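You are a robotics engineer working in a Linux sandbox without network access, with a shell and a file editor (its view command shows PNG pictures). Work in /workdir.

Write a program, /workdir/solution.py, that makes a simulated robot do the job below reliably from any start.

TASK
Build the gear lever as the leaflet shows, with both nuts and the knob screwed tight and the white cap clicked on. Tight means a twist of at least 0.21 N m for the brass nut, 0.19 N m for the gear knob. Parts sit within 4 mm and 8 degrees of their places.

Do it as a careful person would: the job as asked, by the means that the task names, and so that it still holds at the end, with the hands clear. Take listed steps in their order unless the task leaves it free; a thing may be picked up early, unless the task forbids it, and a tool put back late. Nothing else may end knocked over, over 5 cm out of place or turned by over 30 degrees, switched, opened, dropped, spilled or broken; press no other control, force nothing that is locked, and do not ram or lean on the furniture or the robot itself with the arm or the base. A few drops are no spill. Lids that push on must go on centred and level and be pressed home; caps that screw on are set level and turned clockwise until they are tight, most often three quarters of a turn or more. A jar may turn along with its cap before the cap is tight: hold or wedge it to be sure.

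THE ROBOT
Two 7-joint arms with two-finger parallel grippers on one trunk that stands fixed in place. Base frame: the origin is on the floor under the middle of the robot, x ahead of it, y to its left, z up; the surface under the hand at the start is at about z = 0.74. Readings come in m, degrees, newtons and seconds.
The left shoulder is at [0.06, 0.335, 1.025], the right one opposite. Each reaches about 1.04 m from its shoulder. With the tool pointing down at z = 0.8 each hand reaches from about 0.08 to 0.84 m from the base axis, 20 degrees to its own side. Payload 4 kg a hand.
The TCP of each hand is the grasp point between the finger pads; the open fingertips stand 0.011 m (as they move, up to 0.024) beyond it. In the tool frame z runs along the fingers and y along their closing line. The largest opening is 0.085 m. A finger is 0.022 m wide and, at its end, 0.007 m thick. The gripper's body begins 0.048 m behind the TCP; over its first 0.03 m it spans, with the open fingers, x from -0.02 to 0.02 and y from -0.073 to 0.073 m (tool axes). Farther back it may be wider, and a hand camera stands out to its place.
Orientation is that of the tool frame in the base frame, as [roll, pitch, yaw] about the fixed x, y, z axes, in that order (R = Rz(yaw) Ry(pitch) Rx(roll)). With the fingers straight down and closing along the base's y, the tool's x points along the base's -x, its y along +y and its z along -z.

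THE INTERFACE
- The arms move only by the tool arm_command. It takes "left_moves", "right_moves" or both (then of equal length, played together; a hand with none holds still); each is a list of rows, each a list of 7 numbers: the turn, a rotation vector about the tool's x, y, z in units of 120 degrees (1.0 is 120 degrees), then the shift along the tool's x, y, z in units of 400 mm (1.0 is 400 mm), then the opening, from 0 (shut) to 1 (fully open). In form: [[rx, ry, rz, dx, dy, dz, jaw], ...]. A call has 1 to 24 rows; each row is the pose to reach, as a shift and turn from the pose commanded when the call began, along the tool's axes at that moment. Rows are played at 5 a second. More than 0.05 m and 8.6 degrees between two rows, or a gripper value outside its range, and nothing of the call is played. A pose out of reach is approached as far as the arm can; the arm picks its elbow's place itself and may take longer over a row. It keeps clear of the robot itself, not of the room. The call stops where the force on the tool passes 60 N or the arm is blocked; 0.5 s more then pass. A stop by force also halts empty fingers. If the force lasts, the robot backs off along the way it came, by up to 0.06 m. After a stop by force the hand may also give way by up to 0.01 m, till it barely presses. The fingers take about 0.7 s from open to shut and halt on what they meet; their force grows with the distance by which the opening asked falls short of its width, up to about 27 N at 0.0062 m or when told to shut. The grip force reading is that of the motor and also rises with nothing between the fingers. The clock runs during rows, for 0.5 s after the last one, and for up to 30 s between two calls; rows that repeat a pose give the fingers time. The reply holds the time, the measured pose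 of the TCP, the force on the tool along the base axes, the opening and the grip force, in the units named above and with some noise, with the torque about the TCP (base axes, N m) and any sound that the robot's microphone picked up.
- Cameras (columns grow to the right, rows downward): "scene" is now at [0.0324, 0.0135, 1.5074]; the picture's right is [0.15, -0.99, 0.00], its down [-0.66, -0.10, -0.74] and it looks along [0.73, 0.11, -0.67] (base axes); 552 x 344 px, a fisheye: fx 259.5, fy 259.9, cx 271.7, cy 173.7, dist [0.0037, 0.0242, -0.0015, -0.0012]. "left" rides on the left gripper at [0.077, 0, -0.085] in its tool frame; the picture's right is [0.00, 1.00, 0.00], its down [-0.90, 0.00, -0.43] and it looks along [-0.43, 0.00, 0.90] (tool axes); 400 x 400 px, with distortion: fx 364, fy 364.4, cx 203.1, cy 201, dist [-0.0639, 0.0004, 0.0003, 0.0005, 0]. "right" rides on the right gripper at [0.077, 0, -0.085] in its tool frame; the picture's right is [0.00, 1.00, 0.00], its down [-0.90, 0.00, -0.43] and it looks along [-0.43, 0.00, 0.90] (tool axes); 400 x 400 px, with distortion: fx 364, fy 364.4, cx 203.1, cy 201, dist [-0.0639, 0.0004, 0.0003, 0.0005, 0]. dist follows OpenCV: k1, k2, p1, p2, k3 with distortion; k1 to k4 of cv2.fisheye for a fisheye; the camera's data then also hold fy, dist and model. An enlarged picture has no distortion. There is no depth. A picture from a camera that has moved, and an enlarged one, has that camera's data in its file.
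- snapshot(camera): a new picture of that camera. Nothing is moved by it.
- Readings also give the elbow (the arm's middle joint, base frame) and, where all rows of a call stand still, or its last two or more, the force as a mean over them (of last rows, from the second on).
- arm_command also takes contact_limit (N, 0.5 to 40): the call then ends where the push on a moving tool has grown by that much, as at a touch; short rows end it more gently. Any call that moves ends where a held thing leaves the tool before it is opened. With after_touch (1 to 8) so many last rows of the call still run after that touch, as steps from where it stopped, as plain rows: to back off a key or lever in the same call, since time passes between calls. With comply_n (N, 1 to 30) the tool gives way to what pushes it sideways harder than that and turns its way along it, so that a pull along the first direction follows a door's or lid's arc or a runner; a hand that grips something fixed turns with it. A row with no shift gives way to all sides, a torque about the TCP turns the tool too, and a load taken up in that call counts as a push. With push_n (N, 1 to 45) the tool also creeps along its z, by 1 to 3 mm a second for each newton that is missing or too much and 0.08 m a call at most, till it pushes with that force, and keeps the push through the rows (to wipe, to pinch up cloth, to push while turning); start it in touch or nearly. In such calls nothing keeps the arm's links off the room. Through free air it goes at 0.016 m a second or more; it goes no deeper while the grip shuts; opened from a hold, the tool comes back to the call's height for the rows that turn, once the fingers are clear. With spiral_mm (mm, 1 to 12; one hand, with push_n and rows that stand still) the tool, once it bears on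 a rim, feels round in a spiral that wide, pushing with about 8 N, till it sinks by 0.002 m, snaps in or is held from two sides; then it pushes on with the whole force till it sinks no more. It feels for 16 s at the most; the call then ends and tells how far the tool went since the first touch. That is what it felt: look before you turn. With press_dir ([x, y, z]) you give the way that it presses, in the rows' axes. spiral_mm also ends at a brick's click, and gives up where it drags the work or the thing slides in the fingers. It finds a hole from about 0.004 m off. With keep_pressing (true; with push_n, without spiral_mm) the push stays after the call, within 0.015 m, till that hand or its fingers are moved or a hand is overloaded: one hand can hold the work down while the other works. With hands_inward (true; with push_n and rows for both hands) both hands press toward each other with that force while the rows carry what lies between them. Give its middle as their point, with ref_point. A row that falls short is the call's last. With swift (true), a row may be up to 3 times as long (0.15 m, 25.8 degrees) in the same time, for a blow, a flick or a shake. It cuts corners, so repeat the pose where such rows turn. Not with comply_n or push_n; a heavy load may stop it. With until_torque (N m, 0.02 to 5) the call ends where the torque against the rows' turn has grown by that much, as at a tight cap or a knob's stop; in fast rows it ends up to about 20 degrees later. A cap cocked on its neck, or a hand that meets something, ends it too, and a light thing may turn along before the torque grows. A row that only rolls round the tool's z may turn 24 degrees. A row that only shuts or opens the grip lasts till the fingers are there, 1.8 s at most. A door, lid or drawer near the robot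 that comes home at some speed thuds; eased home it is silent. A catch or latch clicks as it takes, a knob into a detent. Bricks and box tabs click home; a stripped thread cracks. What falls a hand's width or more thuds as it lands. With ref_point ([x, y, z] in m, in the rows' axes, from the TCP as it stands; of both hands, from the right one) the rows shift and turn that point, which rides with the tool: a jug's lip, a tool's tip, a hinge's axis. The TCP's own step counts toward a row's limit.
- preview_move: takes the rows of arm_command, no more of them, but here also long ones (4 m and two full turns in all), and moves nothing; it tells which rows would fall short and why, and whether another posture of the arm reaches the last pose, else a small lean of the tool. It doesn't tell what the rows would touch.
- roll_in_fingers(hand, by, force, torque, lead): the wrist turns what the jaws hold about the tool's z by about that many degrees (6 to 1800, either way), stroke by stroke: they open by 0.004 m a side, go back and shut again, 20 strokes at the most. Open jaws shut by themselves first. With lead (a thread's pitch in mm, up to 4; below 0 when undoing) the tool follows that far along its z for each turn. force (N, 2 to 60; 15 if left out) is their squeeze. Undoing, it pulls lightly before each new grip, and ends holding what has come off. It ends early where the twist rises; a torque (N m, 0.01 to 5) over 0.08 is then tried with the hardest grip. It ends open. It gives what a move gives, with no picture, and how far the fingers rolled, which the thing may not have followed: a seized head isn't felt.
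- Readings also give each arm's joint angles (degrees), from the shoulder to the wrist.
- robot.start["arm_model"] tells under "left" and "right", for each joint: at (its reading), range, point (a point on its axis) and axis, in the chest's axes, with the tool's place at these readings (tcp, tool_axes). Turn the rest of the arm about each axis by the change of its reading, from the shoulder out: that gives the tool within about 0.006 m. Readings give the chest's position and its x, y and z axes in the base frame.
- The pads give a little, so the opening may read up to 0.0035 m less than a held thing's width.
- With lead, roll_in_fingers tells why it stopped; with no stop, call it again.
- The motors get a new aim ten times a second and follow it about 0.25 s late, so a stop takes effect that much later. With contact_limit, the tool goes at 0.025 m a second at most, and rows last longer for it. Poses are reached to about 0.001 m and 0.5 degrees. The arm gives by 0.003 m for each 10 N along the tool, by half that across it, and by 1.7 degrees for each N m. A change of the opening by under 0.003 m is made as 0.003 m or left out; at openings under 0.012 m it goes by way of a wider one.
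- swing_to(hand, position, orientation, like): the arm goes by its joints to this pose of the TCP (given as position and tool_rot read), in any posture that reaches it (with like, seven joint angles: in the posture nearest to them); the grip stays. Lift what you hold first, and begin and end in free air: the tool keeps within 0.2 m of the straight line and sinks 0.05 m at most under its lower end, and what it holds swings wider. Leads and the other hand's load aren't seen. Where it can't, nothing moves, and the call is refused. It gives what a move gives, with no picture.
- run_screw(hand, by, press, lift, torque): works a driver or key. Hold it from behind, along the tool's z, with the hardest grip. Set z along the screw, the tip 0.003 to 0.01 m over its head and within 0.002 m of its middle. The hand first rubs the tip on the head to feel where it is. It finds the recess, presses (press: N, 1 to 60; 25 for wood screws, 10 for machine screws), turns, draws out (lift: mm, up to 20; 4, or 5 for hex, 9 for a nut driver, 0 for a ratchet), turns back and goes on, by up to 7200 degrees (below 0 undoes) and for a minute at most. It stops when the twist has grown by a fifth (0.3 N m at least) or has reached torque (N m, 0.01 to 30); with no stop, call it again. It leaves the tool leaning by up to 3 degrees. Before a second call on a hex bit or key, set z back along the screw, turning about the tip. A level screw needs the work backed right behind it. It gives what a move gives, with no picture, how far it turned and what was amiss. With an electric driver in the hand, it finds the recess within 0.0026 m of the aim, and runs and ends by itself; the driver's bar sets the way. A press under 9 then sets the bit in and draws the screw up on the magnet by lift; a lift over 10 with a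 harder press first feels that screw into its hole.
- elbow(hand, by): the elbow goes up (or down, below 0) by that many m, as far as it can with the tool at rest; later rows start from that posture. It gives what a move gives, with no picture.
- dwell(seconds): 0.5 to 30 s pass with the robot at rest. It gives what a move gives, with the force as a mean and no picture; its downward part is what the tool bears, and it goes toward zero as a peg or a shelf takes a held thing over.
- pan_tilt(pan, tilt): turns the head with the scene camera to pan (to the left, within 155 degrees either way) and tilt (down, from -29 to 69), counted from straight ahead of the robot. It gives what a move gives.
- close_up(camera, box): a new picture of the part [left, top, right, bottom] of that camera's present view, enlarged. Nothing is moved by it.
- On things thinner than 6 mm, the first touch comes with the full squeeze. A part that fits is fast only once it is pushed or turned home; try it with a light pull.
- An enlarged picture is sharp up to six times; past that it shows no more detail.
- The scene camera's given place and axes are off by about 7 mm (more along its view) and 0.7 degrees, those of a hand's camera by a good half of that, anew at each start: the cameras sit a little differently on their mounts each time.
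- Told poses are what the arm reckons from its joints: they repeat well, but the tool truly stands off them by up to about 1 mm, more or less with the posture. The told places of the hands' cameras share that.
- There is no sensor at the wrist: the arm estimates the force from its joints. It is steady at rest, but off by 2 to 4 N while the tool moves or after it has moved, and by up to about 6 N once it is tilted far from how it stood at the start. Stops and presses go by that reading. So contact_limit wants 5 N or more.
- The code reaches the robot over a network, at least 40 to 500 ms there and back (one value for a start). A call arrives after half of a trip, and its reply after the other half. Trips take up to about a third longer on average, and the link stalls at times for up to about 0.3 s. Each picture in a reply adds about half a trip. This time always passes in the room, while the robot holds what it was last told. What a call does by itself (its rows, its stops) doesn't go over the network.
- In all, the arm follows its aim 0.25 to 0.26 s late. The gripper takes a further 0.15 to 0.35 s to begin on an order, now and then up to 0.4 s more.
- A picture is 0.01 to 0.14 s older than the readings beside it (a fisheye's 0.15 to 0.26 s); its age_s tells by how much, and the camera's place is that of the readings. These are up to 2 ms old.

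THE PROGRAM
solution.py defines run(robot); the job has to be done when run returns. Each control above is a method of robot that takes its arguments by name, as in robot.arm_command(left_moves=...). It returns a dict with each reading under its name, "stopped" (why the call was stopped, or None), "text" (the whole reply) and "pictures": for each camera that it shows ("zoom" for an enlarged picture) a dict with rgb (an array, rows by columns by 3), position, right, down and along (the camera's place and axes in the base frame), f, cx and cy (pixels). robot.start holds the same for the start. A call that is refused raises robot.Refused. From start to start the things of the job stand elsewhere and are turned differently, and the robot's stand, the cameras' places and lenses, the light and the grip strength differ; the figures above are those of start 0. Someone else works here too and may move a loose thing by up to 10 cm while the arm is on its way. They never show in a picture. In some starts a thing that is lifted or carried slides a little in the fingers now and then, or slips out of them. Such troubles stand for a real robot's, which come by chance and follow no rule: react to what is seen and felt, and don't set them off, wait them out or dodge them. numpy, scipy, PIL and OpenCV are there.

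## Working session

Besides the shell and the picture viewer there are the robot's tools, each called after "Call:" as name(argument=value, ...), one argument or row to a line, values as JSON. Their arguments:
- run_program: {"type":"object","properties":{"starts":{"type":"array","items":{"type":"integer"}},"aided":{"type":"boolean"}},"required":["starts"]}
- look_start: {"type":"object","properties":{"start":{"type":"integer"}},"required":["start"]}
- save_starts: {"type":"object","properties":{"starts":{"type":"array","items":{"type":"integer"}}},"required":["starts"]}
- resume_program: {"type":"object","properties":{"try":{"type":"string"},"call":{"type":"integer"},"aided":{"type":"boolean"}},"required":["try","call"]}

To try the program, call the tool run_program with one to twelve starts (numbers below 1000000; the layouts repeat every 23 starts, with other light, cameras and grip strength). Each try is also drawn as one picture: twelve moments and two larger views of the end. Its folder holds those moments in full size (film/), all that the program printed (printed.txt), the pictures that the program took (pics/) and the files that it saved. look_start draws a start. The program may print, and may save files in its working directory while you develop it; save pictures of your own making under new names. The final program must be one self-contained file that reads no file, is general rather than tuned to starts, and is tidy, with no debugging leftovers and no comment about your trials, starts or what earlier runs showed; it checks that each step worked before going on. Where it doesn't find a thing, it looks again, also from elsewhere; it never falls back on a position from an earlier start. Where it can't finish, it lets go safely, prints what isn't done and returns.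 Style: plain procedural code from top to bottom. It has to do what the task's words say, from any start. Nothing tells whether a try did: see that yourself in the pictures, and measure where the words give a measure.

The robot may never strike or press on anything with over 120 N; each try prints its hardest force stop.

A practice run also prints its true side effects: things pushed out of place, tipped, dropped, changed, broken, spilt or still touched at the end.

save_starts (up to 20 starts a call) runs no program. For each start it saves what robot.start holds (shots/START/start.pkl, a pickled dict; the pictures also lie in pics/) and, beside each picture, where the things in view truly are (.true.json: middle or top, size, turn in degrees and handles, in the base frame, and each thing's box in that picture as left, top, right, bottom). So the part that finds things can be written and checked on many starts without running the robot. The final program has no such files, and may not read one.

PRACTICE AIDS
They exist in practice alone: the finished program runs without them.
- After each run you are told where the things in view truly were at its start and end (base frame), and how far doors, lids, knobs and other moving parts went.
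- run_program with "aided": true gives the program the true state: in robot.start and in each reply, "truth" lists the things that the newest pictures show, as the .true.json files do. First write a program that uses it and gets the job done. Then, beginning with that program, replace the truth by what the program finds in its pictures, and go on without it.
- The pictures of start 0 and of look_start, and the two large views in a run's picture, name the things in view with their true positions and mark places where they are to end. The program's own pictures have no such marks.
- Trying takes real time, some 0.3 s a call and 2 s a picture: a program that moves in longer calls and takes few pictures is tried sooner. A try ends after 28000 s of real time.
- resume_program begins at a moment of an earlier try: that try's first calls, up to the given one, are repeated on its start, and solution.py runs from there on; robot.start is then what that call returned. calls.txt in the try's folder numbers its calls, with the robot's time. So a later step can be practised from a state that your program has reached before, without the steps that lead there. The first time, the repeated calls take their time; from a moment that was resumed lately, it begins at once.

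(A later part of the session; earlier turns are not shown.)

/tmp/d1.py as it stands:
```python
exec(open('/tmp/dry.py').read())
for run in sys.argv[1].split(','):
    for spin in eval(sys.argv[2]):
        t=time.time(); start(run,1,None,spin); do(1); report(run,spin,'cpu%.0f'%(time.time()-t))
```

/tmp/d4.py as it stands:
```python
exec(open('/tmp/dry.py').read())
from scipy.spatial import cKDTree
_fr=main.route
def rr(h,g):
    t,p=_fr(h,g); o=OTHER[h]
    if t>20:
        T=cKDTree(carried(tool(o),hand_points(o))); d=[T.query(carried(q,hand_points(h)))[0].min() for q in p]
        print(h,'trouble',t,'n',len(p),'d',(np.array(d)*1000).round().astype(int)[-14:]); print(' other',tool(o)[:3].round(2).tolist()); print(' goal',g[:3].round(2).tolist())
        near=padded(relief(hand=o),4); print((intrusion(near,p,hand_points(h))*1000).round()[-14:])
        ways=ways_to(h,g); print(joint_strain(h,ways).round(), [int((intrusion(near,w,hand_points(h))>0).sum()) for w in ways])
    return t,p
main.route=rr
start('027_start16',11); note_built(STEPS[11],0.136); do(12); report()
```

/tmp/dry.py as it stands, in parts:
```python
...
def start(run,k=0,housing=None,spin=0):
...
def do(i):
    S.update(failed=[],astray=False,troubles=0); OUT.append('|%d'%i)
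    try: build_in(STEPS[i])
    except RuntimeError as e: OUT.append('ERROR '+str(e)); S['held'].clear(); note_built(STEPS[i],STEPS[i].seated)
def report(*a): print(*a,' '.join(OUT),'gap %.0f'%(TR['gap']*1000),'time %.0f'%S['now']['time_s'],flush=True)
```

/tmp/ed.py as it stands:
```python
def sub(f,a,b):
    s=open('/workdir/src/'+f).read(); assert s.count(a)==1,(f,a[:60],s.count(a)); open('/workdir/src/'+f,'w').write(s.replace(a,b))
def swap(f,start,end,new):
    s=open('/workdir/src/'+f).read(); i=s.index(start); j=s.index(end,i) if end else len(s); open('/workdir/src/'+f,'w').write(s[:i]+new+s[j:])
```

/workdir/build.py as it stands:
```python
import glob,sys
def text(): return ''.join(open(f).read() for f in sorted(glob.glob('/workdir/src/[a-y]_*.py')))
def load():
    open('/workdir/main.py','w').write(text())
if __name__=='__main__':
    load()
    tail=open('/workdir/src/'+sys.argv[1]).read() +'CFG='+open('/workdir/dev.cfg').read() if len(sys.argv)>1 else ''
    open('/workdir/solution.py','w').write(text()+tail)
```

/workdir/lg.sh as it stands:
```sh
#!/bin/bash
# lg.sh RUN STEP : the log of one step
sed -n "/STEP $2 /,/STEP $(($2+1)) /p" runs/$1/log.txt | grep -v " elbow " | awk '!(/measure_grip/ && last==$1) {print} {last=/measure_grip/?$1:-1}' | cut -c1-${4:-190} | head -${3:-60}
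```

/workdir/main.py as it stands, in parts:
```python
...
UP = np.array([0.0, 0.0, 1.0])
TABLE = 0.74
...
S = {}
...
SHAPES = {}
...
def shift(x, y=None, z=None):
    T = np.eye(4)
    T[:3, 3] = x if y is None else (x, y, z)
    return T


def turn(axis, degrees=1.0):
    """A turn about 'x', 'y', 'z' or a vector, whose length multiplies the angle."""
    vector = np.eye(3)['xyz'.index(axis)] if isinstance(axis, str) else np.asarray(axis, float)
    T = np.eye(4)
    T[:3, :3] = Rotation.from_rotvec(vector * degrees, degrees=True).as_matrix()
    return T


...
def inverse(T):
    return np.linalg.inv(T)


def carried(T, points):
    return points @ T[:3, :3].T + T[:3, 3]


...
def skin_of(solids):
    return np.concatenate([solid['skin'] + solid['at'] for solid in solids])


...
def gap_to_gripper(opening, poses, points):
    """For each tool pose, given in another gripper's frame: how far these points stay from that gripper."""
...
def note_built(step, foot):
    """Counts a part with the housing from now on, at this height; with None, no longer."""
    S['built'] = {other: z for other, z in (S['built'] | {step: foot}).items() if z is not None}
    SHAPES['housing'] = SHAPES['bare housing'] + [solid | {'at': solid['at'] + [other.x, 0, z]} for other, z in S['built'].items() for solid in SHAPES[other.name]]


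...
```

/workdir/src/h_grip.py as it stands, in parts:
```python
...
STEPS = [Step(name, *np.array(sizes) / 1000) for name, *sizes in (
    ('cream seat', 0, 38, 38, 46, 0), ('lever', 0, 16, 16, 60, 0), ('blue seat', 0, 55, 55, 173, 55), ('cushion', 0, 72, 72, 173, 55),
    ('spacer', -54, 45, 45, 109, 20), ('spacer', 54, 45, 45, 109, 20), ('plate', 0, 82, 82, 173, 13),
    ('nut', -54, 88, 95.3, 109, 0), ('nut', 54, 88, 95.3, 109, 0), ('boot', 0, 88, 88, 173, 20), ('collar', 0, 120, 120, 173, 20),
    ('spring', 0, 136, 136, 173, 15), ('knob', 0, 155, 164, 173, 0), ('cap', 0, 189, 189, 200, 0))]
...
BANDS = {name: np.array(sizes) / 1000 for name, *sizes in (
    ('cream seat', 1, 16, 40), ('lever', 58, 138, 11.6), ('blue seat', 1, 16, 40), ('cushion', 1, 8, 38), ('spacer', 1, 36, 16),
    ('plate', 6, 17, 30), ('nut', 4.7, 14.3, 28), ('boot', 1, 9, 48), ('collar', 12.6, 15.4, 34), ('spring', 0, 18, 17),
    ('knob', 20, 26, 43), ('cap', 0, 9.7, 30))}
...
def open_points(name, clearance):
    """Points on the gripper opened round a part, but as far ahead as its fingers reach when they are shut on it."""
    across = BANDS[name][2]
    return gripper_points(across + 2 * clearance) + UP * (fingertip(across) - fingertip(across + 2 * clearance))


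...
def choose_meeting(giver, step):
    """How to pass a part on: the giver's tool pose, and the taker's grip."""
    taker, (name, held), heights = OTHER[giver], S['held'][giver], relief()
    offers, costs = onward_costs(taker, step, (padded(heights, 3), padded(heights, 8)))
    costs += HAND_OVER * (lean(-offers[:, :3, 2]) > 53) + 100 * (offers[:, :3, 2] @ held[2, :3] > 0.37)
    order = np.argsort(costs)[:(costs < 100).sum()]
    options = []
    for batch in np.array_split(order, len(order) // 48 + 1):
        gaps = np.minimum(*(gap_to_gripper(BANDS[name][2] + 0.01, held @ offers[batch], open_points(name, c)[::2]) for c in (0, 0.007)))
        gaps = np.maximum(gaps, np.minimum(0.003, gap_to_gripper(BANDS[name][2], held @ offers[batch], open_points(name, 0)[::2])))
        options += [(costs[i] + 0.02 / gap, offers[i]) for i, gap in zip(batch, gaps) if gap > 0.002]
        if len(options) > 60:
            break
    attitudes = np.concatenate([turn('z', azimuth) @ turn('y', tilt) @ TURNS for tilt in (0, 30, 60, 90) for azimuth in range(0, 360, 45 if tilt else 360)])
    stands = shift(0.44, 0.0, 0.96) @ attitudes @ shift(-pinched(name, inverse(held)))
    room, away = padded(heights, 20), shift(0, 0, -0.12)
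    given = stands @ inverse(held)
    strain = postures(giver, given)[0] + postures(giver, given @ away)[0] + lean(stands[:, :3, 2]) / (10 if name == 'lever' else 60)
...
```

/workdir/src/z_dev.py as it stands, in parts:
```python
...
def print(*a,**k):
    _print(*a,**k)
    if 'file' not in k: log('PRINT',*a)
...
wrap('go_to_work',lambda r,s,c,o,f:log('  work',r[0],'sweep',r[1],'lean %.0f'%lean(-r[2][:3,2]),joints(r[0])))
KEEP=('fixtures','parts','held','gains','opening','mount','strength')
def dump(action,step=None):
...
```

```bash
cd /workdir && cat > /tmp/e4.py <<'E'
exec(open('/tmp/ed.py').read())
sub('h_grip.py', """        gaps = np.minimum(*(gap_to_gripper(BANDS[name][2] + 0.01, held @ offers[batch], open_points(name, c)[::2]) for c in (0, 0.007)))
""", """        gaps = np.min([gap_to_gripper(BANDS[name][2] + 0.01, held @ offers[batch], open_points(name, clearance)[::2] - UP * back)
                       for clearance, back in ((0, 0), (0.007, 0), (0.007, 0.025), (0.007, 0.05))], 0)
""")
E
cat > /tmp/d5.py <<'E'
exec(open('/tmp/dry.py').read())
# parts lying / upside down at a free spot
for i,tilt in ((0,90),(0,180),(2,90),(3,90),(4,90),(7,90),(7,180),(9,100),(9,180),(10,70),(10,180),(12,78),(12,180),(13,180),(13,90)):
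  for yaw in eval(sys.argv[1]):
    start('027_start16',i); n=STEPS[i].name
    T=turn('z',yaw)@turn('y',tilt); T=shift(0.46,-0.15,TABLE-carried(T,skin_of(SHAPES[n]))[:,2].min())@T
    S['parts']=[(n,T)]+[p for p in S['parts'] if p[0]!=n]
    main.tighten=main.click=lambda s:None
    do(i); report(n,tilt,yaw)
E
python3 /tmp/d5.py "(30,)" 2>&1 | grep -v -i gimbal > /tmp/before.txt; python3 /tmp/e4.py; python3 /tmp/d5.py "(30,)" 2>&1 | grep -v -i gimbal > /tmp/after.txt; paste -d'\n' /tmp/before.txt /tmp/after.txt; python3 /tmp/d4.py | tail -1
```

```text
cream seat 90 30 |0 TAKE-r45 s214 DOWN l:look_round t31 l:look_round t16 TAKE-r0 s0 gap 266 time 77
cream seat 90 30 |0 TAKE-r45 s214 DOWN l:look_round t31 l:look_round t16 TAKE-r0 s0 gap 266 time 77
cream seat 180 30 |0 l:take t11 TAKE-l180 s369 TAKE-r0 s0 gap 254 time 68
cream seat 180 30 |0 l:take t11 TAKE-l180 s369 TAKE-r0 s0 gap 254 time 68
blue seat 90 30 |2 TAKE-r45 s112 DOWN l:look_round t31 l:look_round t16 TAKE-r0 s5 gap 266 time 81
blue seat 90 30 |2 TAKE-r45 s112 DOWN l:look_round t31 l:look_round t16 TAKE-r0 s5 gap 266 time 81
cushion 90 30 |3 TAKE-l45 s111 DOWN TAKE-r0 s2 gap 209 time 70
cushion 90 30 |3 TAKE-l45 s111 DOWN TAKE-r0 s2 gap 209 time 70
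spacer 90 30 |4 TAKE-l45 s118 DOWN TAKE-r7 s3 gap 206 time 72
spacer 90 30 |4 TAKE-l45 s118 DOWN TAKE-r7 s3 gap 206 time 72
nut 90 30 |7 TAKE-r45 s120 DOWN l:look_round t31 l:look_round t16 TAKE-r8 s4 gap 266 time 81
nut 90 30 |7 TAKE-r45 s120 DOWN l:look_round t31 l:look_round t16 TAKE-r8 s4 gap 266 time 81
nut 180 30 |7 TAKE-l180 s386 TAKE-r8 s5 gap 253 time 63
nut 180 30 |7 TAKE-l180 s386 TAKE-r8 s5 gap 253 time 63
boot 100 30 |9 TAKE-l105 s229 TAKE-r0 s2 gap 219 time 58
boot 100 30 |9 TAKE-l105 s229 TAKE-r0 s2 gap 219 time 58
boot 180 30 |9 TAKE-l180 s368 TAKE-r0 s2 gap 253 time 64
boot 180 30 |9 TAKE-l180 s368 TAKE-r0 s2 gap 253 time 64
collar 70 30 |10 TAKE-r30 s8 gap 543 time 34
collar 70 30 |10 TAKE-r30 s8 gap 543 time 34
collar 180 30 |10 TAKE-l180 s367 TAKE-r0 s2 gap 253 time 60
collar 180 30 |10 TAKE-l180 s367 TAKE-r0 s2 gap 253 time 60
Traceback (most recent call last):
Traceback (most recent call last):
  File "/tmp/d5.py", line 5, in <module>
  File "/tmp/d5.py", line 5, in <module>
    start('027_start16',i); n=STEPS[i].name
  File "<string>", line 55, in start
  File "<string>", line 55, in start
FileNotFoundError: [Errno 2] No such file or directory: '/workdir/runs/027_start16/state12.pkl'
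FileNotFoundError: [Errno 2] No such file or directory: '/workdir/runs/027_start16/state12.pkl'
|12 TAKE-r75 s132 r:reach_for t63 NEAR2 l:reach_for t205 TAKE-l8 s3 WORK-r180/0 gap 172 time 67
```

```bash
cd /workdir && cat > /tmp/d6.py <<'E'
exec(open('/tmp/dry.py').read())
_cm=main.choose_meeting
def cm(giver,step):
    given,grip=_cm(giver,step); name,held=S['held'][giver]
    print('giver grip',inverse(held)[:3].round(3).tolist()); print('taker grip',grip[:3].round(3).tolist())
    for c,b in ((0,0),(0.007,0),(0.007,0.012),(0.007,0.025),(0.007,0.05),(0.007,0.06)):
        print(c,b,gap_to_gripper(BANDS[name][2]+0.01,[held@grip],open_points(name,c)-UP*b)*1000)
    return given,grip
main.choose_meeting=cm
start('027_start16',11); note_built(STEPS[11],0.136); do(12); report()
E
python3 /tmp/d6.py; grep -h -A12 "hand_over" runs/02[4-7]*/log.txt | grep -E "take .* (knob|nut|cap)|took (knob|nut|cap)" | head -30
```

```text
giver grip [[0.259, 0.0, 0.966, -0.016], [-0.0, -1.0, 0.0, -0.0], [0.966, -0.0, -0.259, 0.027]]
taker grip [[-0.0, 1.0, 0.0, -0.0], [0.991, 0.0, 0.131, -0.002], [0.131, 0.0, -0.991, 0.041]]
0 0 [-1.27188387]
0.007 0 [-3.08361896]
0.007 0.012 [1.44153698]
0.007 0.025 [0.75882841]
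0.007 0.05 [1.24834987]
0.007 0.06 [0.98384804]
|12 TAKE-r75 s132 r:hand_over t63 NEAR2 l:take t205 TAKE-l8 s3 WORK-r180/0 gap 172 time 67
 485  807  take left knob slant 8 lean 90 tip 17.1 clearance 7
 494  822   took knob w 43.3 27.0 [3.2, -0.1, -1.6]
 177  364  take left knob slant 0 lean 60 tip 14.0 clearance 7
 185  379   took knob w 42.4 40.0 [-0.4, -0.1, -2.8]
 390  790  take left knob slant 0 lean 90 tip 14.0 clearance 7
 398  804   took knob w 42.9 33.4 [1.3, 5.7, -0.5]
 255  508  take right nut slant 15 lean 14 tip 7.6 clearance 7
 264  524   took nut w 27.6 22.9 [-2.2, 2.3, 0.8]
 735 1485  take left nut slant 0 lean 90 tip 0.5 clearance 7
 740 1496   took nut w 28.1 42.9 [1.8, -0.3, -2.5]
 792 1542  take left knob slant 0 lean 60 tip 14.0 clearance 7
 800 1556   took knob w 42.5 28.5 [0.3, 2.3, -1.3]
 151  307  take left nut slant 0 lean 30 tip 0.5 clearance 7
 156  316   took nut w 27.6 23.0 [-1.5, -0.2, 1.2]
 390  780  take left knob slant 8 lean 90 tip 14.1 clearance 7
 397  795   took knob w 42.9 31.2 [-0.7, 0.7, -2.2]
 558 1146  take right cap slant 0 lean 88 tip 2.8 clearance 7
 567 1165   took cap w 29.9 30.8 [1.0, -3.0, -4.7]
 925 1526  take left knob slant 0 lean 59 tip 17.0 clearance 7
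 934 1540   took knob w 42.7 27.1 [-1.5, -0.4, 0.1]
 982 1675  take left knob slant 8 lean 61 tip 17.1 clearance 7
 992 1691   took knob w 42.0 22.9 [-0.4, -2.8, -2.3]
1044 2129  take left knob slant 8 lean 89 tip 14.1 clearance 7
1053 2147   took knob w 42.8 21.2 [2.4, 2.8, 0.4]
```

```bash
cd /workdir && cat > /tmp/e5.py <<'E'
exec(open('/tmp/ed.py').read())
sub('h_grip.py', """        gaps = np.min([gap_to_gripper(BANDS[name][2] + 0.01, held @ offers[batch], open_points(name, clearance)[::2] - UP * back)
                       for clearance, back in ((0, 0), (0.007, 0), (0.007, 0.025), (0.007, 0.05))], 0)
""", """        gaps = np.minimum(*(gap_to_gripper(BANDS[name][2] + 0.01, held @ offers[batch], open_points(name, c)[::2]) for c in (0, 0.007)))
""")
E
python3 /tmp/e5.py; python3 /tmp/d1.py 027_start19 "(0,)"; sed -i "s/'opening','mount','strength')/'opening','mount','strength','spin known')/" src/z_dev.py; cat dev.cfg; python3 build.py z_dev.py && python3 -c "import solution" && mkdir -p bak/c9 && cp src/* bak/c9/; grep -n "spin known" src/[a-y]*.py; grep -n "inspect.stack" src/z_dev.py | cut -c1-120
```

```text
027_start19 0 cpu7 |1 TAKE-l105 s229 TAKE-r15 s4 s112 l:take t600 TAKE-l75 s121 TAKE-r15 s4 gap 194 time 124
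{'cap':3000}
src/h_grip.py:95:    return costs if S['spin known'] else np.full(len(TURNS), np.minimum(costs, costs.min() + 20).mean())
src/h_grip.py:224:    S['spin known'] = part[0] == 'plate'
src/i_job.py:166:    if S['spin known']:
src/i_job.py:198:    if not views and S['spin known']:
src/i_job.py:212:    S['held'][hand], S['spin known'] = ('lever', inverse(tool(hand)) @ pose), True
41:    who=inspect.stack()[2].function
42:    if who=='<genexpr>': who=inspect.stack()[3].function
44:    if who=='measure_grip' and inspect.stack()[2].frame.f_locals.get('i',0)>1 and r[1]<inspect.stack()[2].frame.f_loc
75:    if inspect.stack()[2].function=='wring': DV['last']=(S['now']['stopped'],S['now'][h+'_torque'][2],tool(h),width(h
91:        m=inverse(poses[-1])@tool(hand); log('  ARRIVE',str(e)[:60],[f.function for f in inspect.stack()[1:6] if f.fu
```

Call:
run_program(
  starts=[20,21,22,36,42,39,38,41],
)

```text
start 20: the program ran to its end; ended at 2927 s after 1644 calls; force stops 0; side effects: none; picture: runs/028_start20/film.png
truly, at the start (base frame, m): lever housing middle [0.701, -0.054, 0.792], turned -21.0 degrees; gear lever middle [0.733, 0.303, 0.762], turned -95.0 degrees; cream ball seat middle [0.666, 0.271, 0.759], turned 159.0 degrees; blue ball seat middle [0.588, 0.195, 0.759], turned -90.0 degrees; rubber cushion middle [0.57, 0.249, 0.754], turned 173.0 degrees; cover plate middle [0.754, 0.127, 0.764], turned 29.0 degrees; cover spacer middle [0.632, 0.174, 0.768], turned 161.0 degrees; cover spacer middle [0.656, 0.05, 0.748], turned 180.0 degrees; lever boot middle [0.727, -0.404, 0.766], turned 31.0 degrees; reverse collar middle [0.665, -0.25, 0.758], turned 68.0 degrees; collar spring middle [0.714, -0.25, 0.759], turned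 -59.0 degrees; brass nut middle [0.574, -0.236, 0.757], turned 70.0 degrees; brass nut middle [0.606, -0.414, 0.757], turned -8.0 degrees; gear knob middle [0.771, -0.279, 0.77], turned -163.0 degrees; gate cap middle [0.657, -0.413, 0.755], turned 72.0 degrees; first yellow parts board middle [0.658, 0.195, 0.755], turned -90.0 degrees
truly, at the end (base frame, m): lever housing middle [0.702, -0.054, 0.792], turned -21.0 degrees; gear lever middle [0.702, -0.054, 0.832], turned -22.0 degrees; cream ball seat middle [0.702, -0.054, 0.787], turned -157.0 degrees; blue ball seat middle [0.702, -0.054, 0.804], turned -39.0 degrees; rubber cushion middle [0.702, -0.054, 0.817], turned -99.0 degrees; cover plate middle [0.702, -0.054, 0.83], turned -21.0 degrees; cover spacer middle [0.752, -0.073, 0.803], turned 111.0 degrees; cover spacer middle [0.652, -0.034, 0.803], turned 138.0 degrees; lever boot middle [0.703, -0.053, 0.844], turned 62.0 degrees; reverse collar middle [0.702, -0.054, 0.868], turned 171.0 degrees; brass nut middle [0.752, -0.073, 0.835], turned 167.0 degrees; brass nut middle [0.651, -0.034, 0.835], turned -35.0 degrees; gear knob middle [0.702, -0.054, 0.915], turned -112.0 degrees; gate cap middle [0.702, -0.054, 0.934], turned 106.0 degrees; second yellow parts board middle [0.658, -0.355, 0.751], turned -90.0 degrees; blue work t-shirt middle [0.704, 0.507, 0.788], its own corners (two of the hem, then the upper outer ends) [[0.72, 0.531, 0.811], [0.614, 0.481, 0.745], [0.69, 0.524, 0.745], [0.768, 0.39, 0.745]], the middle of its top edge [0.719, 0.462, 0.75], 13% lying open
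Trouble: the cream seat is no longer where it was.
Trouble: the left hand was stopped: stopped in row 3 (left hand): the held thing left the tool; the commanded pose is now the measured one.
Trouble: the left hand was stopped: stopped in row 4 (left hand): the held thing left the tool; the commanded pose is now the measured one.
Trouble: the plate is not to be found.
Trouble: the right hand was stopped: stopped in row 15 (right hand): the held thing left the tool; the commanded pose is now the measured one.
The gear lever is built.

start 21: the program ran to its end; ended at 1879 s after 1148 calls; force stops 0; side effects: none; picture: runs/028_start21/film.png
truly, at the start (base frame, m): lever housing middle [0.573, 0.039, 0.792], turned 55.0 degrees; gear lever middle [0.594, 0.355, 0.762], turned -29.0 degrees; cream ball seat middle [0.515, 0.213, 0.759], turned -91.0 degrees; blue ball seat middle [0.516, 0.288, 0.759], turned -91.0 degrees; rubber cushion middle [0.543, 0.368, 0.754], turned -178.0 degrees; cover plate middle [0.647, 0.262, 0.764], turned -13.0 degrees; cover spacer middle [0.709, 0.329, 0.758], turned 80.0 degrees; cover spacer middle [0.661, 0.342, 0.768], turned -129.0 degrees; lever boot middle [0.632, -0.148, 0.766], turned -142.0 degrees; reverse collar middle [0.563, -0.243, 0.758], turned -84.0 degrees; collar spring middle [0.667, -0.207, 0.759], turned -101.0 degrees; brass nut middle [0.517, -0.162, 0.757], turned 108.0 degrees; brass nut middle [0.551, -0.322, 0.757], turned -12.0 degrees; gear knob middle [0.802, -0.221, 0.76], turned -88.0 degrees; gate cap middle [0.728, -0.324, 0.753], turned -170.0 degrees; first yellow parts board middle [0.586, 0.287, 0.755], turned -91.0 degrees
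truly, at the end (base frame, m): lever housing middle [0.572, 0.04, 0.792], turned 54.0 degrees; gear lever middle [0.572, 0.04, 0.832], turned -127.0 degrees; cream ball seat middle [0.572, 0.04, 0.787], turned -136.0 degrees; blue ball seat middle [0.572, 0.04, 0.804], turned -108.0 degrees; rubber cushion middle [0.571, 0.04, 0.817], turned 132.0 degrees; cover plate middle [0.572, 0.04, 0.83], turned 54.0 degrees; cover spacer middle [0.54, -0.003, 0.803], turned 60.0 degrees; cover spacer middle [0.603, 0.084, 0.803], turned -178.0 degrees; lever boot middle [0.572, 0.04, 0.844], turned -121.0 degrees; reverse collar middle [0.572, 0.04, 0.868], turned 72.0 degrees; brass nut middle [0.54, -0.003, 0.835], turned 64.0 degrees; brass nut middle [0.603, 0.084, 0.835], turned 139.0 degrees; gear knob middle [0.572, 0.04, 0.915], turned 63.0 degrees; gate cap middle [0.572, 0.04, 0.935], turned -117.0 degrees; blue work t-shirt middle [0.654, 0.607, 0.788], its own corners (two of the hem, then the upper outer ends) [[0.67, 0.631, 0.811], [0.564, 0.581, 0.745], [0.64, 0.624, 0.745], [0.718, 0.49, 0.745]], the middle of its top edge [0.669, 0.562, 0.75], 13% lying open; folded work t-shirt middle [0.637, -0.544, 0.769], turned -89.0 degrees
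Trouble: the nut is no longer where it was.
The gear lever is built.

start 22: the program ran to its end; ended at 3002 s after 1395 calls; force stops 0; side effects: none; picture: runs/028_start22/film.png
truly, at the start (base frame, m): lever housing middle [0.752, -0.059, 0.792], turned -142.0 degrees; gear lever middle [0.746, 0.256, 0.763], turned -140.0 degrees; cream ball seat middle [0.695, 0.339, 0.759], turned -139.0 degrees; blue ball seat middle [0.63, 0.23, 0.759], turned -81.0 degrees; rubber cushion middle [0.757, 0.149, 0.754], turned -17.0 degrees; cover plate middle [0.655, 0.1, 0.755], turned 180.0 degrees; cover spacer middle [0.776, 0.311, 0.768], turned -36.0 degrees; cover spacer middle [0.68, 0.205, 0.768], turned -89.0 degrees; lever boot middle [0.775, -0.37, 0.766], turned -150.0 degrees; reverse collar middle [0.741, -0.286, 0.758], turned -51.0 degrees; collar spring middle [0.652, -0.317, 0.759], turned 176.0 degrees; brass nut middle [0.654, -0.203, 0.757], turned -34.0 degrees; brass nut middle [0.663, -0.266, 0.757], turned -86.0 degrees; gear knob middle [0.822, -0.266, 0.77], turned 8.0 degrees; gate cap middle [0.681, -0.365, 0.755], turned -121.0 degrees; first yellow parts board middle [0.699, 0.241, 0.755], turned -81.0 degrees
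truly, at the end (base frame, m): lever housing middle [0.752, -0.059, 0.792], turned -142.0 degrees; gear lever middle [0.752, -0.058, 0.832], turned -141.0 degrees; cream ball seat middle [0.752, -0.058, 0.787], turned -133.0 degrees; blue ball seat middle [0.752, -0.058, 0.804], turned -43.0 degrees; rubber cushion middle [0.751, -0.059, 0.817], turned 162.0 degrees; cover plate middle [0.752, -0.058, 0.83], turned -142.0 degrees; cover spacer middle [0.709, -0.092, 0.803], turned -38.0 degrees; cover spacer middle [0.795, -0.025, 0.803], turned -43.0 degrees; lever boot middle [0.775, -0.37, 0.766], turned -150.0 degrees; reverse collar middle [0.741, -0.286, 0.758], turned -51.0 degrees; brass nut middle [0.439, 0.002, 0.747], turned 121.0 degrees; gear knob middle [0.822, -0.266, 0.77], turned 8.0 degrees; gate cap middle [0.681, -0.365, 0.755], turned -121.0 degrees; first yellow parts board middle [0.698, 0.241, 0.755], turned -81.0 degrees; second yellow parts board middle [0.708, -0.305, 0.751], turned -90.0 degrees; folded work t-shirt middle [0.737, -0.594, 0.769], turned -89.0 degrees
Trouble: the nut is no longer where it was.
Trouble: no grip on the nut serves to put it in.
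Trouble: no grip on the nut serves to put it in.
Trouble: no grip on the nut serves to put it in.

start 36: the program ran to its end; ended at 1997 s after 1143 calls; force stops 0; side effects: none; picture: runs/028_start36/film.png
truly, at the start (base frame, m): lever housing middle [0.692, -0.057, 0.792], turned -147.0 degrees; gear lever middle [0.748, 0.277, 0.764], turned -21.0 degrees; cream ball seat middle [0.685, 0.304, 0.759], turned 67.0 degrees; blue ball seat middle [0.58, 0.23, 0.759], turned -97.0 degrees; rubber cushion middle [0.589, 0.304, 0.754], turned -97.0 degrees; cover plate middle [0.73, 0.122, 0.763], turned 162.0 degrees; cover spacer middle [0.629, 0.217, 0.768], turned 35.0 degrees; cover spacer middle [0.573, 0.347, 0.768], turned -98.0 degrees; lever boot middle [0.663, -0.23, 0.766], turned -90.0 degrees; reverse collar middle [0.729, -0.355, 0.758], turned 148.0 degrees; collar spring middle [0.63, -0.293, 0.759], turned 135.0 degrees; brass nut middle [0.723, -0.193, 0.757], turned 122.0 degrees; brass nut middle [0.564, -0.324, 0.757], turned 8.0 degrees; gear knob middle [0.736, -0.265, 0.77], turned -90.0 degrees; gate cap middle [0.667, -0.372, 0.755], turned -153.0 degrees; second yellow parts board middle [0.658, -0.305, 0.751], turned -90.0 degrees
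truly, at the end (base frame, m): lever housing middle [0.691, -0.057, 0.792], turned -147.0 degrees; gear lever middle [0.691, -0.057, 0.832], turned -149.0 degrees; cream ball seat middle [0.691, -0.057, 0.787], turned 98.0 degrees; blue ball seat middle [0.691, -0.057, 0.804], turned -116.0 degrees; rubber cushion middle [0.691, -0.057, 0.817], turned 170.0 degrees; cover plate middle [0.691, -0.057, 0.83], turned -147.0 degrees; cover spacer middle [0.646, -0.086, 0.803], turned 91.0 degrees; cover spacer middle [0.737, -0.027, 0.803], turned 102.0 degrees; lever boot middle [0.692, -0.057, 0.844], turned -32.0 degrees; reverse collar middle [0.692, -0.056, 0.868], turned -169.0 degrees; brass nut middle [0.737, -0.027, 0.835], turned 154.0 degrees; brass nut middle [0.646, -0.086, 0.835], turned 12.0 degrees; gear knob middle [0.692, -0.057, 0.915], turned -54.0 degrees; gate cap middle [0.692, -0.057, 0.935], turned -44.0 degrees; blue work t-shirt middle [0.704, 0.557, 0.788], its own corners (two of the hem, then the upper outer ends) [[0.72, 0.581, 0.811], [0.614, 0.531, 0.745], [0.69, 0.574, 0.745], [0.768, 0.44, 0.745]], the middle of its top edge [0.719, 0.512, 0.75], 13% lying open; second yellow parts board middle [0.658, -0.305, 0.751], turned -90.0 degrees
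Trouble: the spring is no longer where it was.
The gear lever is built.

start 42: the program ran to its end; ended at 1991 s after 1152 calls; force stops 0; side effects: none; picture: runs/028_start42/film.png
truly, at the start (base frame, m): lever housing middle [0.695, 0.023, 0.792], turned 97.0 degrees; gear lever middle [0.714, 0.403, 0.762], turned 93.0 degrees; cream ball seat middle [0.658, 0.18, 0.759], turned -81.0 degrees; blue ball seat middle [0.598, 0.303, 0.759], turned -94.0 degrees; rubber cushion middle [0.647, 0.379, 0.754], turned -34.0 degrees; cover plate middle [0.735, 0.255, 0.766], turned -94.0 degrees; cover spacer middle [0.659, 0.27, 0.768], turned -100.0 degrees; cover spacer middle [0.583, 0.26, 0.768], turned -80.0 degrees; lever boot middle [0.638, -0.15, 0.766], turned -114.0 degrees; reverse collar middle [0.729, -0.333, 0.758], turned 16.0 degrees; collar spring middle [0.608, -0.335, 0.759], turned -96.0 degrees; brass nut middle [0.565, -0.12, 0.754], turned 177.0 degrees; brass nut middle [0.64, -0.269, 0.757], turned 158.0 degrees; gear knob middle [0.756, -0.254, 0.77], turned 50.0 degrees; gate cap middle [0.663, -0.335, 0.755], turned -90.0 degrees; second yellow parts board middle [0.658, -0.255, 0.751], turned -90.0 degrees
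truly, at the end (base frame, m): lever housing middle [0.696, 0.022, 0.792], turned 97.0 degrees; gear lever middle [0.696, 0.023, 0.832], turned 96.0 degrees; cream ball seat middle [0.696, 0.023, 0.787], turned -111.0 degrees; blue ball seat middle [0.696, 0.022, 0.804], turned -176.0 degrees; rubber cushion middle [0.696, 0.023, 0.817], turned -53.0 degrees; cover plate middle [0.696, 0.022, 0.83], turned -83.0 degrees; cover spacer middle [0.702, -0.031, 0.803], turned 120.0 degrees; cover spacer middle [0.69, 0.076, 0.803], turned -157.0 degrees; lever boot middle [0.696, 0.022, 0.844], turned -16.0 degrees; reverse collar middle [0.697, 0.022, 0.868], turned 73.0 degrees; brass nut middle [0.689, 0.076, 0.835], turned -105.0 degrees; brass nut middle [0.702, -0.031, 0.835], turned -128.0 degrees; gear knob middle [0.697, 0.023, 0.915], turned 67.0 degrees; gate cap middle [0.697, 0.023, 0.935], turned 41.0 degrees; folded work t-shirt middle [0.687, -0.544, 0.769], turned -89.0 degrees; second yellow parts board middle [0.658, -0.255, 0.751], turned -90.0 degrees
The gear lever is built.

start 39: the program ran to its end; ended at 1607 s after 926 calls; force stops 0; side effects: none; picture: runs/028_start39/film.png
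truly, at the start (base frame, m): lever housing middle [0.649, -0.01, 0.792], turned 151.0 degrees; gear lever middle [0.604, 0.387, 0.762], turned -54.0 degrees; cream ball seat middle [0.538, 0.22, 0.759], turned -90.0 degrees; blue ball seat middle [0.639, 0.178, 0.759], turned 113.0 degrees; rubber cushion middle [0.538, 0.37, 0.754], turned -90.0 degrees; cover plate middle [0.727, 0.31, 0.758], turned -51.0 degrees; cover spacer middle [0.609, 0.277, 0.768], turned -145.0 degrees; cover spacer middle [0.603, 0.343, 0.768], turned -88.0 degrees; lever boot middle [0.582, -0.325, 0.766], turned 106.0 degrees; reverse collar middle [0.608, -0.26, 0.758], turned -90.0 degrees; collar spring middle [0.746, -0.188, 0.748], turned 91.0 degrees; brass nut middle [0.521, -0.291, 0.757], turned -4.0 degrees; brass nut middle [0.61, -0.207, 0.757], turned 67.0 degrees; gear knob middle [0.744, -0.267, 0.76], turned 139.0 degrees; gate cap middle [0.661, -0.302, 0.755], turned -43.0 degrees; first yellow parts board middle [0.608, 0.295, 0.755], turned -90.0 degrees
truly, at the end (base frame, m): lever housing middle [0.649, -0.01, 0.792], turned 151.0 degrees; gear lever middle [0.649, -0.01, 0.832], turned -31.0 degrees; cream ball seat middle [0.649, -0.01, 0.787], turned -156.0 degrees; blue ball seat middle [0.65, -0.01, 0.804], turned 123.0 degrees; rubber cushion middle [0.649, -0.01, 0.817], turned -92.0 degrees; cover plate middle [0.65, -0.01, 0.83], turned -30.0 degrees; cover spacer middle [0.697, -0.036, 0.803], turned 129.0 degrees; cover spacer middle [0.602, 0.017, 0.803], turned 176.0 degrees; lever boot middle [0.65, -0.01, 0.844], turned -128.0 degrees; reverse collar middle [0.65, -0.011, 0.868], turned -61.0 degrees; brass nut middle [0.602, 0.017,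 0.835], turned 79.0 degrees; gear knob middle [0.65, -0.01, 0.915], turned -143.0 degrees; gate cap middle [0.65, -0.011, 0.936], turned 47.0 degrees; blue work t-shirt middle [0.654, 0.607, 0.788], its own corners (two of the hem, then the upper outer ends) [[0.67, 0.631, 0.811], [0.564, 0.581, 0.745], [0.64, 0.624, 0.745], [0.718, 0.49, 0.745]], the middle of its top edge [0.669, 0.562, 0.75], 13% lying open; folded work t-shirt middle [0.637, -0.544, 0.769], turned -89.0 degrees; second yellow parts board middle [0.608, -0.255, 0.751], turned -90.0 degrees
The gear lever is built.

start 38: the program ran to its end; ended at 1596 s after 953 calls; force stops 0; side effects: none; picture: runs/028_start38/film.png
truly, at the start (base frame, m): lever housing middle [0.654, -0.028, 0.792], turned 99.0 degrees; gear lever middle [0.671, 0.335, 0.762], turned -75.0 degrees; cream ball seat middle [0.619, 0.129, 0.759], turned 166.0 degrees; blue ball seat middle [0.588, 0.245, 0.759], turned -90.0 degrees; rubber cushion middle [0.572, 0.303, 0.754], turned 15.0 degrees; cover plate middle [0.756, 0.206, 0.758], turned -13.0 degrees; cover spacer middle [0.753, 0.319, 0.768], turned 168.0 degrees; cover spacer middle [0.674, 0.099, 0.748], turned -1.0 degrees; lever boot middle [0.681, -0.279, 0.766], turned 148.0 degrees; reverse collar middle [0.766, -0.244, 0.758], turned 127.0 degrees; collar spring middle [0.612, -0.359, 0.759], turned -52.0 degrees; brass nut middle [0.57, -0.211, 0.757], turned -85.0 degrees; brass nut middle [0.567, -0.336, 0.757], turned 122.0 degrees; gear knob middle [0.845, -0.308, 0.76], turned -33.0 degrees; gate cap middle [0.633, -0.18, 0.753], turned 179.0 degrees; second yellow parts board middle [0.658, -0.305, 0.751], turned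 -90.0 degrees
truly, at the end (base frame, m): lever housing middle [0.653, -0.028, 0.792], turned 99.0 degrees; gear lever middle [0.654, -0.027, 0.832], turned -83.0 degrees; cream ball seat middle [0.653, -0.027, 0.787], turned 169.0 degrees; blue ball seat middle [0.654, -0.027, 0.804], turned -57.0 degrees; rubber cushion middle [0.653, -0.027, 0.817], turned 68.0 degrees; cover plate middle [0.654, -0.027, 0.83], turned -81.0 degrees; cover spacer middle [0.662, -0.081, 0.803], turned 151.0 degrees; cover spacer middle [0.645, 0.026, 0.803], turned -29.0 degrees; lever boot middle [0.654, -0.027, 0.844], turned -119.0 degrees; reverse collar middle [0.654, -0.027, 0.868], turned 162.0 degrees; brass nut middle [0.662, -0.081, 0.835], turned -118.0 degrees; brass nut middle [0.645, 0.026, 0.835], turned 81.0 degrees; gear knob middle [0.654, -0.027, 0.915], turned -33.0 degrees; gate cap middle [0.654, -0.027, 0.935], turned 174.0 degrees; second yellow parts board middle [0.658, -0.305, 0.751], turned -90.0 degrees; blue work t-shirt middle [0.704, 0.557, 0.788], its own corners (two of the hem, then the upper outer ends) [[0.72, 0.581, 0.811], [0.614, 0.531, 0.745], [0.69, 0.574, 0.745], [0.768, 0.439, 0.745]], the middle of its top edge [0.719, 0.511, 0.75], 13% lying open
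The gear lever is built.

start 41: the program ran to its end; ended at 2097 s after 1064 calls; force stops 0; side effects: none; picture: runs/028_start41/film.png
truly, at the start (base frame, m): lever housing middle [0.603, -0.117, 0.792], turned 141.0 degrees; gear lever middle [0.724, 0.207, 0.826], turned -97.0 degrees; cream ball seat middle [0.563, 0.07, 0.759], turned -97.0 degrees; blue ball seat middle [0.665, 0.233, 0.759], turned -41.0 degrees; rubber cushion middle [0.555, 0.171, 0.754], turned 29.0 degrees; cover plate middle [0.706, 0.082, 0.763], turned -26.0 degrees; cover spacer middle [0.573, 0.278, 0.763], turned 170.0 degrees; cover spacer middle [0.661, 0.159, 0.768], turned 168.0 degrees; lever boot middle [0.714, -0.281, 0.763], turned 158.0 degrees; reverse collar middle [0.656, -0.441, 0.758], turned -90.0 degrees; collar spring middle [0.662, -0.398, 0.759], turned 102.0 degrees; brass nut middle [0.548, -0.275, 0.752], turned 64.0 degrees; brass nut middle [0.577, -0.395, 0.757], turned 159.0 degrees; gear knob middle [0.764, -0.457, 0.761], turned 91.0 degrees; gate cap middle [0.601, -0.457, 0.755], turned -138.0 degrees; second yellow parts board middle [0.608, -0.405, 0.751], turned -90.0 degrees
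truly, at the end (base frame, m): lever housing middle [0.603, -0.117, 0.792], turned 141.0 degrees; gear lever middle [0.603, -0.117, 0.832], turned 140.0 degrees; cream ball seat middle [0.603, -0.117, 0.787], turned -119.0 degrees; blue ball seat middle [0.603, -0.118, 0.804], turned 14.0 degrees; rubber cushion middle [0.603, -0.118, 0.817], turned 19.0 degrees; cover plate middle [0.603, -0.118, 0.83], turned -39.0 degrees; cover spacer middle [0.561, -0.083, 0.803], turned 107.0 degrees; cover spacer middle [0.645, -0.151, 0.803], turned -139.0 degrees; lever boot middle [0.603, -0.117, 0.844], turned -152.0 degrees; reverse collar middle [0.603, -0.117, 0.868], turned -57.0 degrees; brass nut middle [0.561, -0.083, 0.835], turned 98.0 degrees; brass nut middle [0.645, -0.152, 0.835], turned 138.0 degrees; gear knob middle [0.603, -0.117, 0.915], turned -11.0 degrees; gate cap middle [0.603, -0.117, 0.934], turned -79.0 degrees; blue work t-shirt middle [0.654, 0.457, 0.788], its own corners (two of the hem, then the upper outer ends) [[0.67, 0.481, 0.811], [0.564, 0.431, 0.745], [0.64, 0.474, 0.745], [0.718, 0.34, 0.745]], the middle of its top edge [0.669, 0.412, 0.75], 13% lying open; second yellow parts board middle [0.608, -0.405, 0.751], turned -90.0 degrees
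Trouble: the left hand was stopped: stopped in row 4 (left hand): the held thing left the tool; the commanded pose is now the measured one.
The gear lever is built.
```

```bash
cd /workdir; for r in runs/028*; do echo $r $(grep -c snap $r/log.txt) $(grep "push_n': [34]2" $r/log.txt | cut -c1-130); done; ./lg.sh 028_start22 7 24 150 | grep -v measure_grip;  ./lg.sh 028_start22 8 24 150 | grep -v measure_grip; grep -E "STEP|seating|work" runs/028_start22/log.txt | head -40 | cut -c1-100
```

```text
runs/028_start20 1 1639 2918 arm_command right {'push_n': 32} ['heard: snap'] [700.6 -54.3 964.6] [-4.8, -0.4, 31.6]
runs/028_start21 1 1142 1869 arm_command left {'push_n': 32} [] [575.5 39.7 964.3] [-2.1, 2.0, 31.1] 1143 1871 arm_command left {'push_n': 42} [] [576.4 39.4 964.3] [-3.4, 2.9, 41.9]
runs/028_start22 0
runs/028_start36 1 1137 1987 arm_command right {'push_n': 32} [] [689.4 -59.7 966.4] [-4.6, -3.3, 31.3] 1138 1989 arm_command right {'push_n': 42} [] [690.3 -59.4 966.1] [-6.4, -3.8, 42.2]
runs/028_start38 1 945 1585 arm_command right {'push_n': 32} [] [653.0 -25.8 964.7] [-1.5, -0.7, 32.4] 946 1587 arm_command right {'push_n': 42} [] [653.0 -25.4 964.6] [-1.5, -0.8, 41.7]
runs/028_start39 1 920 1597 arm_command left {'push_n': 32} [] [644.0 -12.2 966.0] [-2.0, 0.5, 31.3] 921 1599 arm_command left {'push_n': 42} [] [645.0 -12.7 966.1] [-4.7, 2.2, 42.7]
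runs/028_start41 1 1058 2086 arm_command right {'push_n': 32} ['heard: snap'] [607.3 -115.9 963.2] [-2.0, -1.1, 31.6]
runs/028_start42 1 1147 1982 arm_command left {'push_n': 32} [] [693.9 22.5 966.2] [-4.0, 3.7, 31.5] 1148 1984 arm_command left {'push_n': 42} stopped in row 8 (left hand): the arm was blocked; the commanded pose is now the mea
 402  802 STEP 7 nut cpu 199
 409  814   fit115 refind nut 0.65 3 views at [663 -267 758] moved [-0 0 -2] tilt 0.0
 409  814  take right nut slant 0 lean 0 tip 3.5 clearance 9
 413  829   fit116 take nut 0.64 moved [-0.5 -0.2 -0.0] [-0.2 -0.6  0. ] tilt 0.6
 418  837   feel short 0.0 dz -0.2
 419  839   took nut w 28.1 34.9 [0.9, -1.0, 0.4]
 421  841  seating right 2.7
 424  846   fit123 find_housing housing 0.57 moved [0.3 -0.5 0.0] [-0.  0.  0.] 
 428  855     arm_command right {'contact_limit': 10} stopped in row 3 (right hand): the force on the tool changed by as much as was asked; the comman
 428  855   feel short 9.5 dz 9.5
 429  859     arm_command right {'push_n': 10, 'spiral_mm': 4} stopped in row 2 (right hand): it sank and bears again, or is held from two sides; the 
 430  860   feel short 0.0 dz 0.7
 430  860   lowered True foot [-1.7 0.4 -0.3] [-0.6, -0.8, 4.2]
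 434  866   fit124 shows nut 0.67 moved [-0.1 0.6 -0.9] [-0.  -0.4  0. ] tilt 0.5
 434  866  tighten
 436  870   fit125 find_housing housing 0.64 moved [-0.2 -0.3 -0.0] [ 0. -0. -0.] 
 440  877   work right sweep 90 lean 7 [ 11.3  59.2 -19.2  42.3  11.2  75.3  45.1]
 441  879   feel short 0.0 dz -0.3
 572 1198   twists 90/0.08 90/-0.16 90/0.12 90/-0.04 90/-0.08 90/-0.15 90/-0.33 90/0.35 90/0.33 90/-0.07 90/0.09 90/-0.07 90/0.02 90/0.19 90/-0.09 90/
 573 1198   fit126 shows nut 0.55 moved [-0.1 -0.0 -1.0] [-0.  -0.4 -0. ] tilt 0.4
 573 1198 STEP 8 nut cpu 205
 573 1198 STEP 8 nut cpu 205
 581 1211   fit127 refind nut 0.64 3 views at [654 -204 758] moved [0 1 -2] tilt 0.0
 581 1211  take right nut slant 0 lean 0 tip 3.5 clearance 9
 584 1220   fit128 take nut 0.12 moved [-0.7 -2.3 -0.0] [ 0.  -0.1 -0. ] tilt 0.1
 584 1220 PRINT Trouble: the nut is no longer where it was.
 592 1234   fit129 refind nut 0.09 3 views at [675 -186 769] moved [21 17 11] tilt 10.5
 603 1265   fit130 fallen nut 4 [('0.23', '[-128 -97 27]', 'tilt 176.6')]
 605 1293     swing_to right {}  [] [500.3 -249.4 1040.0] [-0.9, 0.1, 1.1]
 613 1308   fit131 refind nut 0.12 3 views at [703 -219 771] moved [-8 -5 3] tilt 173.2
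 613 1308  search
 656 1356 stock ['housing', 'second board', 'first board', 'tray', 'leaflet', 'shirts'] [('collar', '[742 -287 759]'), ('boot', '[776 -371 767]'), ('k
 664 1401   fit132 refind nut 0.61 3 views at [664 -267 758] moved [-1 0 -1] tilt 0.0
 664 1401  take right nut slant 0 lean 0 tip 3.5 clearance 9
 666 1408   fit133 take nut 0.52 moved [-0.3 -0.0 -0.0] [ 0.  -0.5  0. ] tilt 0.5
 669 1413   feel short 0.0 dz 0.1
 670 1415   took nut w 28.1 35.0 [1.3, 0.0, 2.0]
 672 1417  seating right 112.1
 672 1417  set_down
 674 1423   feel short 0.0 dz 1.0
 683 1438   fit137 refind nut 0.63 3 views at [440 -1 747] moved [-1 -1 1] tilt 0.0
 683 1438  take left nut slant 0 lean 0 tip 3.5 clearance 9
 686 1450   fit138 take nut 0.61 moved [-0.7 -1.4 -0.0] [-0.1 -0.6  0. ] tilt 0.6
 691 1458   feel short 0.0 dz 0.2
  67  114 STEP 0 cream seat cpu 146
  84  181  seating left 9.8
  96  198 STEP 1 lever cpu 151
 115  233  seating left 225.3
 133  265  seating right 4.1
 153  308  seating right 112.7
 170  338  seating left 119.0
 186  366  seating right 5.1
 213  426 STEP 2 blue seat cpu 168
 234  472  seating right 7.9
 245  493 STEP 3 cushion cpu 173
 261  526  seating left 112.3
 288  587  seating right 5.3
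 301  609 STEP 4 spacer cpu 182
 323  654  seating left 7.7
 335  674 STEP 5 spacer cpu 187
 355  715  seating left 9.8
 367  735 STEP 6 plate cpu 191
 388  779  seating right 6.4
 402  802 STEP 7 nut cpu 199
 421  841  seating right 2.7
 440  877   work right sweep 90 lean 7 [ 11.3  59.2 -19.2  42.3  11.2  75.3  45.1]
 573 1198 STEP 8 nut cpu 205
 672 1417  seating right 112.1
 694 1462  seating left 110.4
 722 1526  seating left 109.1
 747 1583  seating left 109.7
 771 1636  seating left 109.3
 790 1675  seating left 109.5
 815 1728  seating right 109.7
 838 1770  seating right 109.1
 862 1827  seating left 110.4
 887 1887  seating right 108.7
 909 1930  seating left 110.7
 934 1986  seating left 109.0
 956 2038  seating left 111.4
 981 2092  seating left 109.0
1006 2149  seating left 109.4
1030 2202  seating left 108.6
1051 2243  seating left 108.7
```

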